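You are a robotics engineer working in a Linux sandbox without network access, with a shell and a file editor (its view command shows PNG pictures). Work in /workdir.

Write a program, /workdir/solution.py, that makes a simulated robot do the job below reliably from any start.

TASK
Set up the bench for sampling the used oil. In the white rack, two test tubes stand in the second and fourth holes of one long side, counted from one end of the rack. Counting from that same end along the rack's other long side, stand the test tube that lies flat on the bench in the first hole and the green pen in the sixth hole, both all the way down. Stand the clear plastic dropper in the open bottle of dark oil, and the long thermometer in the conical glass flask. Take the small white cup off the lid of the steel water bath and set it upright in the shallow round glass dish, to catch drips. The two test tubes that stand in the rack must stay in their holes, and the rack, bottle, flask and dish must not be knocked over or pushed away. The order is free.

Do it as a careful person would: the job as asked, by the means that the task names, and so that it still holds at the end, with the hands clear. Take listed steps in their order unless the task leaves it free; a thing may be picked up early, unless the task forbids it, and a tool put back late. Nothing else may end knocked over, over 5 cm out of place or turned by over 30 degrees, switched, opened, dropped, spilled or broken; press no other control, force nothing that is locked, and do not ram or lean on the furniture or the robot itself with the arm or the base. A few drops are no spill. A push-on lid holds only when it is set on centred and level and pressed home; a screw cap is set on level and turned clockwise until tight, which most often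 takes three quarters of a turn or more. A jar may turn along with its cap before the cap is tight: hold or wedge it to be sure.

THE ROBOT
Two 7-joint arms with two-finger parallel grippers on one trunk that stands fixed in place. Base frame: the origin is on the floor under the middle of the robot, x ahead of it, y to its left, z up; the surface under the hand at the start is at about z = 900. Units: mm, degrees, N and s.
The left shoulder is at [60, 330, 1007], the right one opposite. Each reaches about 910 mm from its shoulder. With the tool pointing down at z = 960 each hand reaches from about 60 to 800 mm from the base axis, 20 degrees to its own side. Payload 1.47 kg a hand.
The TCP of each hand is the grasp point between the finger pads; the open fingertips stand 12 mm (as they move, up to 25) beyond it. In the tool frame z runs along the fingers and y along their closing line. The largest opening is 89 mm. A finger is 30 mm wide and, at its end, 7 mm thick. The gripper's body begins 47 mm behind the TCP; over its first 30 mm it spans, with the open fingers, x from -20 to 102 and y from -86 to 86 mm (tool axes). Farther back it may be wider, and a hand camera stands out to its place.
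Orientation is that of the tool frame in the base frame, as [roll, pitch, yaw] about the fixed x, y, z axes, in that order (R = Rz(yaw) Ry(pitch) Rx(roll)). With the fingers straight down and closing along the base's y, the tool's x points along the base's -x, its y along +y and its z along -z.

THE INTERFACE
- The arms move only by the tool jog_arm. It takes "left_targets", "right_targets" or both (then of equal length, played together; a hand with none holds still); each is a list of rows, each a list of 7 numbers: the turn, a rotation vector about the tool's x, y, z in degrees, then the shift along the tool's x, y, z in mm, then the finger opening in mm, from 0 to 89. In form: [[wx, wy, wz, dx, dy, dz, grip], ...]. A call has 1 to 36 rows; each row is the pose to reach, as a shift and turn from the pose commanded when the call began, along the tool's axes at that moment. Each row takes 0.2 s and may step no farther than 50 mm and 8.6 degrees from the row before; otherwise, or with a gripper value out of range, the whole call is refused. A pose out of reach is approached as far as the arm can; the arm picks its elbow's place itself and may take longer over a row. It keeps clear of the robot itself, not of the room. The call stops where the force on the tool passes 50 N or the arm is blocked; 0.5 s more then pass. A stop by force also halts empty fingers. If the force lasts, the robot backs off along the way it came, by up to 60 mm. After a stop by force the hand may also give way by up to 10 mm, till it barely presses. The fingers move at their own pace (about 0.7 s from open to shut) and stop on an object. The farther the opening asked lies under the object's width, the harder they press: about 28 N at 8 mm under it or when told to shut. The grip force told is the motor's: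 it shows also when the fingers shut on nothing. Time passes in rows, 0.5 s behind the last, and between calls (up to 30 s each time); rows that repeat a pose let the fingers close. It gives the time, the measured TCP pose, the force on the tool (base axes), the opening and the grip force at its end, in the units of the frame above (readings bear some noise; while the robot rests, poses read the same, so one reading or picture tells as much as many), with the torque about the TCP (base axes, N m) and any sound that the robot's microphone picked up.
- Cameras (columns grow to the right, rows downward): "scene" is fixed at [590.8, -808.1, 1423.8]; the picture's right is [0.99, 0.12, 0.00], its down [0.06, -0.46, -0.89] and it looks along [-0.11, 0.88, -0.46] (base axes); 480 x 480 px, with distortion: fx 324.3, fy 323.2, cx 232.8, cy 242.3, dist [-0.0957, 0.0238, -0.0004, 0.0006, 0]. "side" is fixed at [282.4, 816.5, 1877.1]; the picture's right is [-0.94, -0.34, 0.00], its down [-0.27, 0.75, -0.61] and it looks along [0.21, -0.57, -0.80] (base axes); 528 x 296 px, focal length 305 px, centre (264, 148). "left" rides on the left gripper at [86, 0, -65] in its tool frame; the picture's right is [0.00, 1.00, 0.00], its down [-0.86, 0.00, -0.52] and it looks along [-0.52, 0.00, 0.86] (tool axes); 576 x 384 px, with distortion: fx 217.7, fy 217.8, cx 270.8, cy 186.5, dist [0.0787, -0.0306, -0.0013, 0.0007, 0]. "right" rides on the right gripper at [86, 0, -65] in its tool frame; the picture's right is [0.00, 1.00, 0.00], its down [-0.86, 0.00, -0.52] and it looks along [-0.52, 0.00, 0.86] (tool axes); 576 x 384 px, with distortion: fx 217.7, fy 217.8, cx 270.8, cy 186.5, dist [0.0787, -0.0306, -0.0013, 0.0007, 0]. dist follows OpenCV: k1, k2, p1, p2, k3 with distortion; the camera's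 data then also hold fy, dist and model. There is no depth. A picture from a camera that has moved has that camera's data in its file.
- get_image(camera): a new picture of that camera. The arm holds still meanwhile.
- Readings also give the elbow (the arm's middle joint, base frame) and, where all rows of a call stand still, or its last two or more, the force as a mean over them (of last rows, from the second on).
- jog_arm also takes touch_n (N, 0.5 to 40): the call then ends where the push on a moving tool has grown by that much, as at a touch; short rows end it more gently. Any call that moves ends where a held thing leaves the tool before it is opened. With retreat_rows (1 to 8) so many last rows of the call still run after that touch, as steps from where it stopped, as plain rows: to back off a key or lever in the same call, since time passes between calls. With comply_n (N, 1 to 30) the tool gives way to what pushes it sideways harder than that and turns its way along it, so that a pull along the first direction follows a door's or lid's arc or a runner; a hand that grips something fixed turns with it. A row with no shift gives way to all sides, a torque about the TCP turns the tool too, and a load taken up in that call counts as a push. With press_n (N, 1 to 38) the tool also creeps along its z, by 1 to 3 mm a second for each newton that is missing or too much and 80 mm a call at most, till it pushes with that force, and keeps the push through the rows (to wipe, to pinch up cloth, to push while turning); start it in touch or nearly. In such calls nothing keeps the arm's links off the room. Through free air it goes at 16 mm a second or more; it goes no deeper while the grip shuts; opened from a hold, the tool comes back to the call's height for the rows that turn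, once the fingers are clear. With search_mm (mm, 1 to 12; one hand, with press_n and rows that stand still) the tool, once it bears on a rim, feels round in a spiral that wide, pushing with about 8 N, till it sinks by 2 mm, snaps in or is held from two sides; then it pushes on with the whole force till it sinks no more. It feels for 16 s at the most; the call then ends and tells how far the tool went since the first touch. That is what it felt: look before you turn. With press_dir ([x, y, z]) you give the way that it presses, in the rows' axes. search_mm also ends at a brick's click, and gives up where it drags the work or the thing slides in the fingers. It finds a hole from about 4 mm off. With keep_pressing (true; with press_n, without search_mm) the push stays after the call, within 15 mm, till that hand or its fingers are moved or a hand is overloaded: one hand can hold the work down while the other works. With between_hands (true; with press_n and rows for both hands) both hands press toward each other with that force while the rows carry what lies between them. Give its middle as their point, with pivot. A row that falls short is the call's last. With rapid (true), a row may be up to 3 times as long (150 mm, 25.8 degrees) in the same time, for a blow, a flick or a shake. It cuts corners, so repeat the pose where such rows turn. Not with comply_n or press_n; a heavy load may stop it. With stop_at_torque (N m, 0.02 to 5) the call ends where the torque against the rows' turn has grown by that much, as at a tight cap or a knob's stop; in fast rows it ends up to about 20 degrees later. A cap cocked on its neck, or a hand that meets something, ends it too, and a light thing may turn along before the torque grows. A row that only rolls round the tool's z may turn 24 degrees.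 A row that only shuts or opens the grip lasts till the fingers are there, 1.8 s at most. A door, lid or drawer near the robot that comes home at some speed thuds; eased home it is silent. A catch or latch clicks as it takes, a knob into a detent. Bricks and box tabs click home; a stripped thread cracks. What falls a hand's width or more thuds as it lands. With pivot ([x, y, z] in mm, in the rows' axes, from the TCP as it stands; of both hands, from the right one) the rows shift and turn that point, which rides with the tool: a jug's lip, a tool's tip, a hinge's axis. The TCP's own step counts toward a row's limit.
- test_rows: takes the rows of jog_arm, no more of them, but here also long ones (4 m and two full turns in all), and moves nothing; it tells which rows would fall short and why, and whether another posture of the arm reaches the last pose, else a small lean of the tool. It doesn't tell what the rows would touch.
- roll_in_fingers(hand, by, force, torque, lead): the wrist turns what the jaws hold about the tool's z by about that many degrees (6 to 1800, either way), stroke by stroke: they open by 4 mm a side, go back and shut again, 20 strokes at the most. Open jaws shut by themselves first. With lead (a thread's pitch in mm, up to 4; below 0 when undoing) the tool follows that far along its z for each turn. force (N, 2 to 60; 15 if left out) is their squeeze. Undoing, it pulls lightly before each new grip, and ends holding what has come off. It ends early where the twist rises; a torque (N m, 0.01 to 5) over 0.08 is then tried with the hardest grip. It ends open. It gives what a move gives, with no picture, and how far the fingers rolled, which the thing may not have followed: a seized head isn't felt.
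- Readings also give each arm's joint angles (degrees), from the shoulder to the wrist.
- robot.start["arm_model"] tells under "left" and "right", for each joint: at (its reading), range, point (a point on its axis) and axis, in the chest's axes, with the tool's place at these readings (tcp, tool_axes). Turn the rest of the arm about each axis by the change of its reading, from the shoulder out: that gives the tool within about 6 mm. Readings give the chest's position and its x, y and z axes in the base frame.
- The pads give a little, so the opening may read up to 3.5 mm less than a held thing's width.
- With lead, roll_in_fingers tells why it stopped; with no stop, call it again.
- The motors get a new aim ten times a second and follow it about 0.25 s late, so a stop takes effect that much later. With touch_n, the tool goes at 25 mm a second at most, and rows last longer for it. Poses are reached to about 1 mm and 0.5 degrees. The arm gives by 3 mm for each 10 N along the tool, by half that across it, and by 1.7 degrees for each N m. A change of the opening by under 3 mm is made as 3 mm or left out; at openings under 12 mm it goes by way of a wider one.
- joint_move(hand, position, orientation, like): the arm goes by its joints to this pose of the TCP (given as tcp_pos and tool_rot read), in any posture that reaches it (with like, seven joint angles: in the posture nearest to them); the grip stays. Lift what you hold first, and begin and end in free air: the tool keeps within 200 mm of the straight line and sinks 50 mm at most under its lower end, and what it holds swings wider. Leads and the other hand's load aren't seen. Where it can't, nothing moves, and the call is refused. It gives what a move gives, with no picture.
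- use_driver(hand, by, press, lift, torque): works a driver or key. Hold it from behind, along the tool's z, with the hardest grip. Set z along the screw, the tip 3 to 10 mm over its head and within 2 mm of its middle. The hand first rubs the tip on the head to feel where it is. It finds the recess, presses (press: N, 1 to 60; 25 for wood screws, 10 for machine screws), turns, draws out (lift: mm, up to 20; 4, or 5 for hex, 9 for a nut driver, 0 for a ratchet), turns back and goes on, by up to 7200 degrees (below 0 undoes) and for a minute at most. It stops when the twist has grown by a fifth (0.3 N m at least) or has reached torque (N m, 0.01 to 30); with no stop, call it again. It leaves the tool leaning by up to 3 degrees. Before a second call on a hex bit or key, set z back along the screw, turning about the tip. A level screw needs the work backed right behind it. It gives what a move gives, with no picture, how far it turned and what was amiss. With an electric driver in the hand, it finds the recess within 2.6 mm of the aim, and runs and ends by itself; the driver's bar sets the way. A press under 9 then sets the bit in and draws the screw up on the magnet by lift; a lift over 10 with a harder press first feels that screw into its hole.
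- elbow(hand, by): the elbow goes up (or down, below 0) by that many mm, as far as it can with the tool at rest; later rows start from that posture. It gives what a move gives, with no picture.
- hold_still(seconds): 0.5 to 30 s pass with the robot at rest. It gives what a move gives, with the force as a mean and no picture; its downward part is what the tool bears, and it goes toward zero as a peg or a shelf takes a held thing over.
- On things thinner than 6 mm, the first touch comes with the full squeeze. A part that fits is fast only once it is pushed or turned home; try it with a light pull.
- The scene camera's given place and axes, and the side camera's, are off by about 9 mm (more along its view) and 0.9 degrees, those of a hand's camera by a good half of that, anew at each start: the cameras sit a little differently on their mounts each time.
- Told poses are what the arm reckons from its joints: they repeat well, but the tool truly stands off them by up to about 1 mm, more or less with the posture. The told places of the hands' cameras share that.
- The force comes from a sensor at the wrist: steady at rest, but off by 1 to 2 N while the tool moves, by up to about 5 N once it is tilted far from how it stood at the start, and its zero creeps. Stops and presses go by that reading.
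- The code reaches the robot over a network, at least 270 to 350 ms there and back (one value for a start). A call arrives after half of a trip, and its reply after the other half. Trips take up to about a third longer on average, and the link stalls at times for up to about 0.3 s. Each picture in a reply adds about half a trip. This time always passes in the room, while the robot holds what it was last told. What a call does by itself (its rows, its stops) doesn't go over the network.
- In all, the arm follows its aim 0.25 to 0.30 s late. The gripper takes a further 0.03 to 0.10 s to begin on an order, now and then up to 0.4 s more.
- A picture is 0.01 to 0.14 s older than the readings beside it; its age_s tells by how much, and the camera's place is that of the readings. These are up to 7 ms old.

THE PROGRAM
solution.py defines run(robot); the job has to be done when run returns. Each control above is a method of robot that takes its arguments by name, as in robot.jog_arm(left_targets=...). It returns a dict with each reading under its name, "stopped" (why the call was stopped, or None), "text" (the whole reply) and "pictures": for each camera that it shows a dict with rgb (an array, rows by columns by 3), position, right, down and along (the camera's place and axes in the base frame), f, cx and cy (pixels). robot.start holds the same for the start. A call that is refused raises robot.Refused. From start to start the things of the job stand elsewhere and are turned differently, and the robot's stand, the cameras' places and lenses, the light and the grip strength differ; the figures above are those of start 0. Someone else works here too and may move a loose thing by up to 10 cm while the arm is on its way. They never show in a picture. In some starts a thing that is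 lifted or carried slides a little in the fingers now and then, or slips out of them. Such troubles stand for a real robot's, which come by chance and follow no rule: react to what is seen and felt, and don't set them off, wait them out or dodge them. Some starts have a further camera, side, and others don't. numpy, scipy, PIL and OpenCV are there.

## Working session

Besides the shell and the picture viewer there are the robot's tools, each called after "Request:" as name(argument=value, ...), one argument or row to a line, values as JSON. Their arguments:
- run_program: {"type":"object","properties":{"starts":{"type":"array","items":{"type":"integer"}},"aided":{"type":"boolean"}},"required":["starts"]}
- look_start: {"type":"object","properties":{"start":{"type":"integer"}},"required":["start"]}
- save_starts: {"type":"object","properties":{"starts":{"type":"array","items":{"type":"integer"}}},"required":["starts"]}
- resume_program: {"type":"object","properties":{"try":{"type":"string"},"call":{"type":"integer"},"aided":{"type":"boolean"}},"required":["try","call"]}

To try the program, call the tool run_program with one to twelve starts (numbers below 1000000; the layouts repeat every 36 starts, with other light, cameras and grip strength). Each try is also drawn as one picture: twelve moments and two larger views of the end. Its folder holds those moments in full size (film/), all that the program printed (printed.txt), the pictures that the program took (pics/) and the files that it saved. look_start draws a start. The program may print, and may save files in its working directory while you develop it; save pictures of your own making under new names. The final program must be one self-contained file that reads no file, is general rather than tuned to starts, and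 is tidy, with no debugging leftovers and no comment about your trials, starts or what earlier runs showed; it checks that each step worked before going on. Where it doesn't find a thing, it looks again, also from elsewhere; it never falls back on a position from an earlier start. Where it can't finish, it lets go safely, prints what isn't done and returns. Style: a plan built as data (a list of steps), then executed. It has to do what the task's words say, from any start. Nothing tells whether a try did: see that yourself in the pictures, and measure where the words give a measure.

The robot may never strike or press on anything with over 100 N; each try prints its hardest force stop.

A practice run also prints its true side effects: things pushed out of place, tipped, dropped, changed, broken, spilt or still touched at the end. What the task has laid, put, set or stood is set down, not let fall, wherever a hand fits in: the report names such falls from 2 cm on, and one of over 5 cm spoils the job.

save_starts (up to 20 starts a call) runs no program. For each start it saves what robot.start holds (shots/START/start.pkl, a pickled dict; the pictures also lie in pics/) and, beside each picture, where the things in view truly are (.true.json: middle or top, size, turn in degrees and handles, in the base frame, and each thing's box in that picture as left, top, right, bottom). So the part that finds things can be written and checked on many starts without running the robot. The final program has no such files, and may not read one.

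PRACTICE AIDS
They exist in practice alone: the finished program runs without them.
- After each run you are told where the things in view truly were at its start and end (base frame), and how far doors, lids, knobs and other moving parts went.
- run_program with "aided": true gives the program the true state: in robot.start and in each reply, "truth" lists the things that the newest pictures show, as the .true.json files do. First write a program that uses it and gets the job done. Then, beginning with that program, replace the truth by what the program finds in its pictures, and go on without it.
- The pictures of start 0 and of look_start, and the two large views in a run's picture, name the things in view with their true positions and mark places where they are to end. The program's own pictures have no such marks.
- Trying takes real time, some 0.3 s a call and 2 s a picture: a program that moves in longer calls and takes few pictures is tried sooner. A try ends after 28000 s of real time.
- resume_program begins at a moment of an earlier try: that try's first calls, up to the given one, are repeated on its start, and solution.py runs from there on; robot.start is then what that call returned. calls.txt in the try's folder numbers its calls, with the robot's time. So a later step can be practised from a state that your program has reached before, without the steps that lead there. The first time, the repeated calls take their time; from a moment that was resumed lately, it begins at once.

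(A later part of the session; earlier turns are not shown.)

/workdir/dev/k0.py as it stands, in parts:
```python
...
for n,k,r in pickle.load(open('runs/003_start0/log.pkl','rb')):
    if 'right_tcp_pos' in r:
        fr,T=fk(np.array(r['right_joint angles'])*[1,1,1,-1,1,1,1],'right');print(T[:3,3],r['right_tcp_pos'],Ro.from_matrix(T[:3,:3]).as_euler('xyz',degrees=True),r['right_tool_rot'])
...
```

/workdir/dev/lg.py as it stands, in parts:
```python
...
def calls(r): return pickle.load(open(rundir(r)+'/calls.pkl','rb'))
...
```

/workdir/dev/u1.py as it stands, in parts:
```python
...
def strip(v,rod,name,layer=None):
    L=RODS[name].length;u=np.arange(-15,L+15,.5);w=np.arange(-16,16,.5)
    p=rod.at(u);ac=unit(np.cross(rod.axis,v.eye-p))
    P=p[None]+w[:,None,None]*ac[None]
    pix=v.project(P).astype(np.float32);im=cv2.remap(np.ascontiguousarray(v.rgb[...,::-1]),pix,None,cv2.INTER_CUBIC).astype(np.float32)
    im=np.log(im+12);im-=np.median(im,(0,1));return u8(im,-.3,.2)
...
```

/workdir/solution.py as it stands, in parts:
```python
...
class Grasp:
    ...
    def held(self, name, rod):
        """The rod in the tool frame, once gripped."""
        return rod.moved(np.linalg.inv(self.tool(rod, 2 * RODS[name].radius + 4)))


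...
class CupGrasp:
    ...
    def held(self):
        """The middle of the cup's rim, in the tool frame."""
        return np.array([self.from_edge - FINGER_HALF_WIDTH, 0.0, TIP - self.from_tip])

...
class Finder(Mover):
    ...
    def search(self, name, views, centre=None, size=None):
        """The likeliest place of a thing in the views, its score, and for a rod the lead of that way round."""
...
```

View /workdir/dev/a.png

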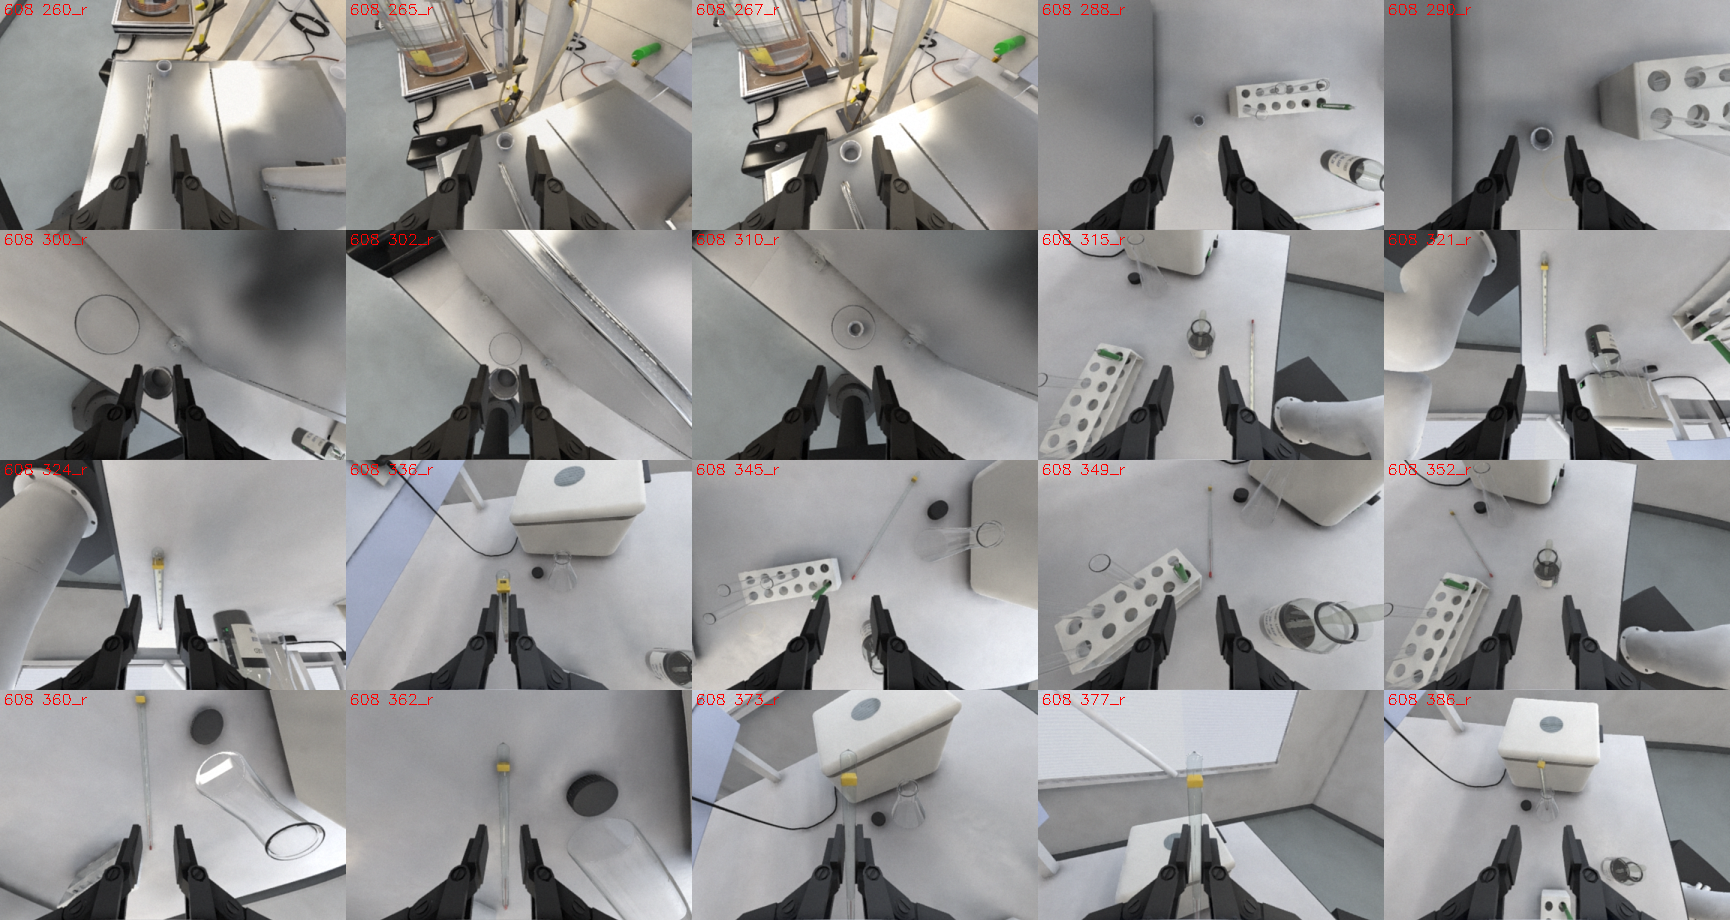

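```bash
cd /workdir; cat dev/stub.txt | head -40; cat dev/nt.sh; cp dev/stub.txt solution.py; cat parts/p7_arms.py
```

```text
import sys
sys.path.insert(0,'/workdir/dev')
from aid import run
# notes of a run, compact
cut -d' ' -f2,4- /workdir/runs/$(printf %03d ${1%.*})_start${1#*.}/notes.txt | grep -E "${2:-.}" | sed 's/test tube/tube/; s/thermometer/ther/; s/dropper/drop/; s/left to go/LEFT/' | tr '\n' '|'; echo
# ---------------------------------------------------------------- the robot

LONGEST_HOP = np.array([24, 22, 24, 22, 24, 22, 40])


class Trouble(Exception):
    """Something did not go as planned."""


class Setback(Trouble):
    """A move could not be made, or did not do what it should."""


class Dropped(Trouble):
    """What the hand held has left it."""


class Missing(Trouble):
    """A thing is nowhere to be seen."""


class Arms:
    """The robot's calls, in terms of poses and postures."""

    def __init__(self, robot):
        self.robot, self.readings = robot, robot.start
        self.opening = {hand: 89.0 for hand in HANDS}
        self.load = {hand: None for hand in HANDS}
        self.rng = np.random.default_rng(0)
        pictures = robot.start['pictures']
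        self.mounts = {hand: Mount(np.linalg.inv(self.tool(hand)) @ picture_pose(pictures[hand])) for hand in HANDS}
        self.start_views = [self.view(camera, picture) for camera, picture in pictures.items()]

    def tool(self, hand):
        rotation = Rotation.from_euler('xyz', self.readings[hand + '_tool_rot'], degrees=True)
        return pose(rotation.as_matrix(), self.readings[hand + '_tcp_pos'])

    def joints(self, hand):
        return np.array(self.readings[hand + '_joint angles'], float)

    def width(self, hand):
        return self.readings[hand + '_gripper_width']

    def spheres(self, hand, joints=None):
        """The whole arm, as it stands or in another posture."""
        links, tools = arm_spheres(hand, (self.joints(hand) if joints is None else joints)[None])
        parts = [hand_spheres(self.opening[hand])] + ([] if self.load[hand] is None else [self.load[hand]])
        return np.concatenate([links[0], placed(tools, np.concatenate(parts))[0]])

    def view(self, camera, picture):
        if camera not in HANDS:
            return View(picture)
        return View(picture, camera, self.tool(camera), self.mounts[camera], self.width(camera), self.load[camera])

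    def look(self, camera):
        return self.view(camera, self.robot.get_image(camera=camera)['pictures'][camera])

    def call(self, control, **arguments):
        """Gives why the call was stopped, or None."""
        self.readings = getattr(self.robot, control)(**arguments)
        return self.readings['stopped']

    def jog(self, hand, tools, openings=None, **options):
        """Plays the poses as rows; gives why it was stopped, or None."""
        openings = [self.opening[hand]] * len(tools) if openings is None else openings
        for first in range(0, len(tools), 36):
            inverse = np.linalg.inv(self.tool(hand))
            rows = [[*Rotation.from_matrix(step[:3, :3]).as_rotvec(degrees=True), *step[:3, 3], opening]
                    for step, opening in zip(inverse @ np.array(tools[first:first + 36]), openings[first:])]
            stopped = self.call('jog_arm', **{hand + '_targets': np.array(rows, float).tolist()}, **options)
            self.opening[hand] = rows[-1][6]
            if stopped:
                return stopped
        return None

    def glide(self, hand, corners, mm=25.0, opening=None):
        """Straight ways through free air."""
        if opening is not None:
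            self.opening[hand] = opening
        self.expect_no_stop(hand, self.jog(hand, along([self.tool(hand), *corners], mm)[1:]))
        if pose_gap(self.tool(hand), corners[-1])[0] > 6:
            raise Setback('the arm fell short')

    def feel(self, hand, goal, force=3.0):
        """Goes slowly toward the goal until something is touched; tells whether it was."""
        stopped = self.jog(hand, between(self.tool(hand), goal, 3.0), touch_n=force)
        if stopped and 'as much as was asked' not in stopped:
            self.expect_no_stop(hand, stopped)
        return bool(stopped)

    def grip(self, hand, opening):
        self.jog(hand, [self.tool(hand)], [opening])
        return self.width(hand)

    def expect_no_stop(self, hand, stopped):
        if stopped:
            raise (Setback if 'force' in stopped or self.load[hand] is None else Dropped)(stopped)

    def travel(self, hand, space, goal, wary_of):
        """Goes to a posture by the joints, round all that is known to be in the way; tells whether it got there."""
        for _ in range(3):
            now = self.joints(hand)
            if sweep(goal - now) < 8:
                return True
            route = space.route(now, goal, self.rng, wary_of) or space.route(now, goal, self.rng)
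            if route is None:
                break
            if all(self.hop(hand, q) for a, b in zip([now] + route, route) for q in hops(a, b)):
                return True
        return False

    def hop(self, hand, goal):
        """One short move by the joints; tells whether the arm came to about that posture."""
        tool = link_frames(hand, goal)[7]
        with warnings.catch_warnings():
            warnings.simplefilter('ignore')
            angles = Rotation.from_matrix(tool[:3, :3]).as_euler('xyz', degrees=True)
        try:
            self.expect_no_stop(hand, self.call('joint_move', hand=hand, position=tool[:3, 3].tolist(),
                                                orientation=angles.tolist(), like=goal.tolist()))
        except self.robot.Refused:
            now = self.joints(hand)
            return np.abs(goal - now).max() > 12 and self.hop(hand, (now + goal) / 2) and self.hop(hand, goal)
        elbows = link_frames(hand, np.array([self.joints(hand), goal]))[:, 3, :3, 3]
        return np.linalg.norm(elbows[0] - elbows[1]) < 30 and np.abs(self.joints(hand) - goal)[3:].max() < 25


def hops(a, b):
    """Postures from a (left out) to b, so near each other that joint_move keeps to them."""
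    return np.linspace(a, b, 2 + int((np.abs(b - a) / LONGEST_HOP).max()))[1:]
```

Request:
run_program(
  starts=[608],
  aided=true,
)

```text
start 608: the program ran to its end; ended at 719 s after 366 calls; force stops 0; side effects: none; picture: runs/026_start608/film.png
truly, at the start (base frame, mm): pen middle [371.0, -470.0, 905.0], turned 42.0 degrees; rk top [413.0, -655.0, 904.0], turned -130.0 degrees; dropper middle [190.0, -747.0, 907.0], turned 136.0 degrees; used engine oil bottle middle [243.0, -617.0, 966.0], turned 90.0 degrees; lab thermometer middle [155.0, -511.0, 905.0], turned 53.0 degrees; conical flask middle [279.0, -881.0, 972.0], turned -43.0 degrees; test tube middle [588.0, -411.0, 908.0], turned -44.0 degrees; rk top [509.0, -539.0, 904.0], turned -130.0 degrees; small white cup middle [887.0, -60.0, 1198.0], turned -135.0 degrees; petri dish middle [630.0, -67.0, 907.0], turned 170.0 degrees; test tube middle [514.0, -578.0, 979.0], turned 104.0 degrees; test tube middle [476.0, -625.0, 979.0], turned 104.0 degrees
truly, at the end (base frame, mm): pen middle [412.0, -647.0, 974.0], turned -87.0 degrees; rk top [413.0, -655.0, 904.0], turned -130.0 degrees; dropper middle [246.0, -615.0, 981.0], turned -133.0 degrees; used engine oil bottle middle [243.0, -617.0, 966.0], turned 90.0 degrees; lab thermometer middle [275.0, -871.0, 1054.0], turned 111.0 degrees; conical flask middle [279.0, -881.0, 972.0], turned -43.0 degrees; test tube middle [507.0, -534.0, 979.0], turned 107.0 degrees; rk top [509.0, -539.0, 904.0], turned -130.0 degrees; small white cup middle [627.0, -68.0, 915.0], turned -154.0 degrees; petri dish middle [630.0, -67.0, 907.0], turned 170.0 degrees; test tube middle [514.0, -578.0, 979.0], turned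 105.0 degrees; test tube middle [476.0, -625.0, 979.0], turned 104.0 degrees
truly, parts that move: rotameter valve turns from 0 (shut) to 270 (open) degrees: 0 at the start, 0 to 0 on the way, 0 at the end; air pump knob turns from 0 (shut) to 270 (open) degrees: 0 at the start, 0 to 0 on the way, 0 at the end; centrifuge lid turns from 0 (shut) to 100 (open) degrees: -0 at the start, -0 to -0 on the way, -0 at the end; centrifuge speed knob turns from 0 (shut) to 270 (open) degrees: 0 at the start, 0 to 0 on the way, 0 at the end; centrifuge power button slides from 0 (shut) to 2 (open) mm: -0 at the start, -0 to -0 on the way, -0 at the end; warming bath socket flap turns from 0 (shut) to 115 (open) degrees: 28.3 at the start, 28.3 to 28.3 on the way, 28.3 at the end; warming bath switch turns from -10 (shut) to 10 (open) degrees: 10 at the start, 10 to 10 on the way, 10 at the end; warming bath temperature knob turns from 0 (shut) to 270 (open) degrees: 98 at the start, 98 to 98 on the way, 98 at the end
real 1098 in calls 977
```

```bash
cd /workdir; cp dev/bak/solution_v3.py solution.py; grep -n hold_still runs/026_start608/calls.txt; bash dev/nt.sh 26.608 'SETBACK|grasp|shift|grip|cup|missed|left to' | cut -c1-3000; cd dev; python lg.py hand 26.608 | awk '$4=="ther"||$4=="cup"' | cut -c1-90 | tail -90
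```

```text
318:318 620.5 s hold_still
v19 grasp tube inf None None|v19 shift tube 36.2 right g75 p0 r10|v21 grip tube -0.89 15.6|v21 grasp tube 16.1 right g122 p0|v23 grip tube -1.1 16.0|v26 LEFT tube 0.00 65.1|v27 LEFT tube 6.0 -3.0|v30 grasp pen 33.9 right g104 p0|v32 grip pen -1.00 12.0|v35 LEFT pen 0.00 -1.4|v37 grasp drop inf None None|v37 shift drop 45.9 right g132 p0 cf|v41 grasp drop inf None None|v41 shift drop 46.3 right g132 p0 cf|v43 grip drop -0.80 12.8|v43 grasp drop 26.2 right g137 p0|v45 grip drop -0.90 12.8|v48 LEFT drop 0.00 -0.40|v50 cup e0.8 0.63 1.0|v50 cup right 67c|v51 stands cup e0.8 0.50|v52 stands cup e1.0 0.58|v52 grip cup 4.7 5.1 29.2|v52 LEFT cup 3.6|v52 cup right 58|v53 stands cup e1.2 0.77|v54 stands cup e2.0 0.75|v54 grip cup -1.2 1.3 29.6|v56 LEFT cup -2.4|v57 in place cup 0.73|v58 grasp ther 40.4 right g255 p24|v60 grip ther -0.81 10.8|v60 SETBACK Dropped stopped in row 6 (right hand): the held thing left the tool; the commanded pose is now the measured one|v63 grasp ther 34.2 right g195 p24|v65 grip ther -1.0 10.8|v68 LEFT ther 0.00 -0.09|
268 jog r cup [-22.  -1.  29.] 1 29.2 14.0
269 jog r cup [-22.  -1.  29.] 1 29.2 13.7
270 joi r cup [-23.  -1.  29.] 4 29.2 13.8
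271 joi r cup [-23.  -1.  29.] 4 29.2 14.0
272 joi r cup [-23.  -1.  28.] 1 29.2 14.0
273 jog r cup [-23.  -1.  29.] 1 29.2 13.2
274 jog r cup [-22.  -1.  28.] 1 29.2 13.7
284 jog r cup [-7. -1. 18.] 1 29.6 13.4
285 jog r cup [-8. -0. 19.] 0 29.6 14.1
286 joi r cup [-7. -0. 18.] 32 28.8 13.4
287 joi r cup [-8. -1. 18.] 37 28.8 13.3
288 joi r cup [-8. -1. 18.] 39 28.8 13.1
290 joi r cup [-8. -1. 18.] 25 28.8 13.2
291 joi r cup [-9. -1. 18.] 12 28.8 12.9
292 joi r cup [-9. -0. 18.] 2 28.8 12.7
294 jog r cup [-9. -1. 18.] 2 28.8 12.7
295 jog r cup [-8. -1. 17.] 1 28.8 13.2
316 jog r ther [-230.    1.  129.] -24 10.8 27.9
342 jog r ther [-176.   -0.  105.] -24 10.8 28.2
343 jog r ther [-177.   -1.  105.] -24 10.8 27.7
344 joi r ther [-159.  -14.  134.] -37 10.8 28.2
345 joi r ther [-163.  -18.  128.] -34 10.8 27.4
346 joi r ther [-175.   -3.  109.] -26 10.8 27.9
347 joi r ther [-174.    7.  111.] -27 10.8 27.9
348 joi r ther [-167.  -31.  117.] -30 10.8 28.2
350 joi r ther [-176.   -3.  108.] -25 10.8 27.9
351 joi r ther [-175.   10.  110.] -26 10.8 27.8
352 joi r ther [-178.   -1.  105.] -24 10.8 27.5
354 jog r ther [-177.   -1.  106.] -24 10.8 28.1
356 jog r ther [-176.   -1.  106.] -24 10.8 28.0
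357 jog r ther [-178.   -1.  104.] -24 10.8 27.8
```

```bash
cd /workdir; python - <<'E'
import glob,re,collections
C=collections.defaultdict(lambda:[0,0,[]])
for f in sorted(glob.glob('runs/*/notes.txt')):
    last=None;held=None
    for l in open(f):
        m=re.search(r' (grasp|shift) (thermometer|pen|dropper|test tube) \S+ (left|right) (.*)',l)
        if m: last=(m[2],m[4].split()[0],m[4].strip())
        if re.search(r' grip (thermometer|pen|dropper|test tube)',l) and last: held=last;C[held[:2]][0]+=1
        if 'SETBACK Dropped' in l and held and 'cup' not in l: C[held[:2]][1]+=1;C[held[:2]][2].append(f.split('/')[1][1:].replace('_start','.')+':'+held[2].split(' ',1)[1]+(':lift' if 'row' in l else ':carry'));held=None
        if ' grip cup' in l or 'left to go' in l and float(l.split()[-1])<18: held=None
for k in sorted(C): print(k,C[k][:2],C[k][2])
E
sed -n '/^class Grasp/,/^def release_opening/p' solution.py
```

```text
('dropper', 'g112') [1, 1] ['17.460:p0 cf:carry']
('dropper', 'g132') [5, 0] []
('dropper', 'g137') [61, 7] ['17.441:p25:carry', '17.442:p0:carry', '17.451:p0:carry', '17.452:p-10:carry', '17.456:p0:carry', '18.463:p0:carry', '21.478:p0:carry']
('dropper', 'g54') [7, 0] []
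('dropper', 'g78') [4, 0] []
('pen', 'g104') [8, 1] ['21.472:p12:carry']
('pen', 'g114') [58, 10] ['13.411:p25:lift', '17.441:p0:carry', '17.442:p12:carry', '17.451:p12:carry', '17.452:p0:carry', '17.456:p0:lift', '17.456:p0:carry', '17.460:p25:carry', '19.463:p0:lift', '21.474:p0:lift']
('pen', 'g23') [1, 0] []
('pen', 'g43') [3, 0] []
('pen', 'g71') [8, 1] ['19.450:p-18 cf:lift']
('test tube', 'g110') [4, 0] []
('test tube', 'g122') [57, 6] ['17.441:p0:carry', '17.442:p30:carry', '17.451:p15:carry', '17.452:p0:carry', '17.456:p0:carry', '17.460:p0:carry']
('test tube', 'g45') [4, 0] []
('test tube', 'g75') [11, 0] []
('thermometer', 'g150') [2, 0] []
('thermometer', 'g175') [3, 0] []
('thermometer', 'g195') [53, 12] ['16.432:p12:lift', '16.450:p12:carry', '17.441:p12:carry', '17.442:p12:carry', '17.451:p24:carry', '17.452:p12:carry', '17.456:p12:carry', '17.460:p12:lift', '17.460:p12:carry', '18.450:p12:carry', '18.463:p12:lift', '21.472:p12:carry']
('thermometer', 'g220') [3, 1] ['18.467:p12:lift']
('thermometer', 'g255') [8, 2] ['19.467:p0:lift', '26.608:p24:lift']
('thermometer', 'g48') [1, 0] []
class Grasp:
    """How a lying rod is taken: where, leaning how far toward its upper end and to its side, and the camera's side."""
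    grip: float
    pitch: float = 0.0
    camera_at_foot: bool = False
    roll: float = 0.0

    def opening(self, name):
        return 2 * RODS[name].radius + (12.0 if self.roll else 20.0)

    def tool(self, rod, opening):
        """The pose at which the fingers, at this opening, stand astride the rod just clear of the bench."""
        flat = unit(rod.axis * [1, 1, 0])
        c, s = np.cos(np.radians(self.pitch)), np.sin(np.radians(self.pitch))
        z, x = -c * UP - s * flat, c * flat - s * UP
        rotation = turn(flat, self.roll) @ tool_axes(-x if self.camera_at_foot else x, z)
        down = turn(flat, self.roll) @ -UP
        tips = rod.at(self.grip)
        lowest = tips[2] - abs(rotation[2, 0]) * FINGER_HALF_WIDTH - abs(rotation[2, 1]) * (opening / 2 + 6)
        return pose(rotation, tips + down * (BENCH_Z + TIP_ROOM - lowest) / down[2] - TIP * rotation[:, 2])

    def held(self, name, rod):
        """The rod in the tool frame, once gripped."""
        return rod.moved(np.linalg.inv(self.tool(rod, 2 * RODS[name].radius + 4)))


def lying(name, middle, direction):
    kind, axis = RODS[name], heading(float(direction))
    return Rod(np.r_[middle[:2], BENCH_Z + kind.height] - axis * kind.length / 2, axis)


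def standing_grasps(name):
    """Grasps from which a rod can be stood up, with their costs, the cheapest first."""
    kind = RODS[name]
    grasps = [(2.0 * k + abs(pitch) / 4 + (pitch < 0) * 3, Grasp(grip, pitch, pitch > 35))
              for k, grip in enumerate(kind.grips) for pitch in kind.pitches]
    if name == 'thermometer':
        grasps += [(6.0 + k, Grasp(grip, 0, True)) for k, grip in enumerate(kind.grips[2:])]
    return sorted(grasps, key=lambda g: g[0])


def shifting_grasps(name):
    """Grasps that serve to lay a rod down elsewhere."""
    kind = RODS[name]
    parts = (0.85, 0.72, 0.5, 0.35, 0.95) if name == 'dropper' else (0.5, 0.3, 0.7, 0.16, 0.84, 0.07, 0.93)
    pitches = (0, 18, -18, 40, -40, 58, -58)
    rolls = {'test tube': (0, 10, -10), 'pen': (0, 6, -6), 'dropper': (0, 7, -7), 'thermometer': (0, 6, -6)}[name]
    grasps = [(3.0 * k ** 0.5 + abs(pitch) / 4 + abs(roll), Grasp(part * kind.length, pitch, side, roll))
              for k, part in enumerate(parts) for pitch in pitches for roll in rolls for side in (False, True)]
    return sorted(grasps, key=lambda g: g[0])


def release_opening(name):
```

```bash
cd /workdir; for f in $(grep -l "thermometer .* g255" runs/*/notes.txt); do d=$(dirname $f); r=$(basename $d | sed 's/^0*//; s/_start/./'); echo "== $r $(grep -E 'g255|SETBACK' $f | cut -d' ' -f4- | cut -c1-60 | tr '\n' '|')"; (cd dev; python lg.py hand $r 2>/dev/null | awk '$4=="ther"' | sed 's/\[ */[/; s/  */ /g' | awk '{printf "%s:%s/%s ", $1,$(NF-2),$NF}'; echo); done; cd dev; python - <<'E'
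from lg import *
C=calls('26.608')
for i in range(314,319):
    n,k,rd,T,dt=C[i];t=[x for x in T or [] if 'thermo' in x['name']]
    print(i+1,n,rd.get('right_tcp_pos'),rd.get('right_gripper_width'),rd.get('right_finger_force'),rd.get('right_wrist_force'),rd.get('stopped'),[np.round(x['centre']) for x in t],rd.get('text','')[-160:].replace('\n',' ') if rd.get('stopped') else '')
E
```

```text
== 11.300 SETBACK Setback the cup is not to be seen|grasp thermometer 21.4 right g255 p0|
211:0/19.8 212:0/19.9 216:-1/19.7 217:-6/19.7 221:0/20.1 223:0/19.7 225:0/19.9 226:0/20.4 
== 12.392 SETBACK Setback there is no way to take the cup|SETBACK Setback there is no way to take the cup|SETBACK Setback there is no way to take the cup|grasp thermometer 40.6 right g255 p24|SETBACK Setback there is no way to take the cup|SETBACK Setback there is no way to take the cup|SETBACK Setback there is no way to take the cup|
317:-24/27.7 318:-24/28.1 319:-26/28.2 320:-29/28.0 321:-29/27.8 322:-29/27.9 323:-29/27.6 325:-23/28.2 326:-24/27.8 328:-24/28.4 330:-24/28.3 331:-24/27.9 
== 19.432 grasp thermometer 21.6 right g255 p0|
329:0/28.0 330:-1/28.0 331:-3/28.1 332:-1/27.9 333:-1/27.8 334:-7/27.3 336:-2/27.5 337:-1/27.8 338:11/27.9 339:1/27.9 341:1/28.0 343:1/27.9 344:1/28.1 
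== 19.450 SETBACK Dropped stopped in row 7 (right hand): the held thin|SETBACK Setback there is no way to take the cup|SETBACK Setback there is no way to take the cup|SETBACK Setback there is no way to take the cup|grasp thermometer 23.3 right g255 p0|SETBACK Setback there is no way to take the cup|SETBACK Setback there is no way to take the cup|SETBACK Setback there is no way to take the cup|
382:0/28.2 383:0/28.4 384:0/27.7 385:0/28.1 386:0/27.6 387:-1/27.8 388:-2/27.7 389:-6/28.4 390:-7/27.7 394:-5/28.1 395:-2/27.4 396:0/27.9 397:0/27.5 399:0/28.3 401:0/28.1 402:0/28.2 
== 19.463 SETBACK Dropped stopped in row 8 (right hand): the held thin|grasp thermometer 19.8 right g255 p0|
305:0/28.2 306:-1/28.3 307:0/27.6 308:0/27.8 309:0/27.7 310:-6/27.8 312:0/27.3 313:0/27.2 314:0/27.7 315:0/28.5 317:0/27.9 319:0/27.8 320:0/27.9 
== 19.467 grasp thermometer 31.5 right g255 p0|SETBACK Dropped stopped in row 7 (right hand): the held thin|grasp thermometer 31.3 right g255 p0|
292:-10/19.8 326:-9/20.1 327:-9/19.8 332:-12/20.0 334:-10/19.6 335:2/20.2 336:3/19.6 338:3/19.8 340:3/20.2 341:3/19.8 342:-1/19.9 344:-1/19.7 345:0/20.0 
== 26.608 grasp thermometer 40.4 right g255 p24|SETBACK Dropped stopped in row 6 (right hand): the held thin|
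316:-24/27.9 342:-24/28.2 343:-24/27.7 344:-37/28.2 345:-34/27.4 346:-26/27.9 347:-27/27.9 348:-30/28.2 350:-25/27.9 351:-26/27.8 352:-24/27.5 354:-24/28.1 356:-24/28.0 357:-24/27.8 
315 jog_arm [222.9, -422.1, 929.2] 31.2 0.3 [0.2, -0.7, 0.9] stopped in row 5 (right hand): the force on the tool changed by as much as was asked; the commanded pose now lies on the row's line, as far along as the tool got [array([ 155., -511.,  905.])] topped in row 5 (right hand): the force on the tool changed by as much as was asked; the commanded pose now lies on the row's line, as far along as the tool got
316 jog_arm [223.2, -421.9, 930.1] 10.8 27.9 [1.1, -0.5, 0.8] None [array([ 155., -511.,  906.])] 
317 jog_arm [222.0, -419.2, 1039.4] 0.0 21.4 [1.0, -0.4, 0.5] stopped in row 6 (right hand): the held thing left the tool; the commanded pose is now the measured one [array([ 186., -530.,  907.])] xes: [[1.0, 0.0, 0.0], [0.0, 1.0, 0.0], [0.0, 0.0, 1.0]] stopped in row 6 (right hand): the held thing left the tool; the commanded pose is now the measured one
318 hold_still [222.0, -419.2, 1039.4] 0.0 21.8 [1.0, -0.5, 0.5] None [array([ 191., -534.,  906.])] 
319 jog_arm [222.0, -419.2, 1039.4] 40.0 0.0 [0.9, -0.5, 0.5] None [array([ 191., -534.,  906.])] 
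```

```bash
cd /workdir; cmp solution.py dev/bak/solution_v3.py && echo "tidy v3 in place"
```

```text
tidy v3 in place
```

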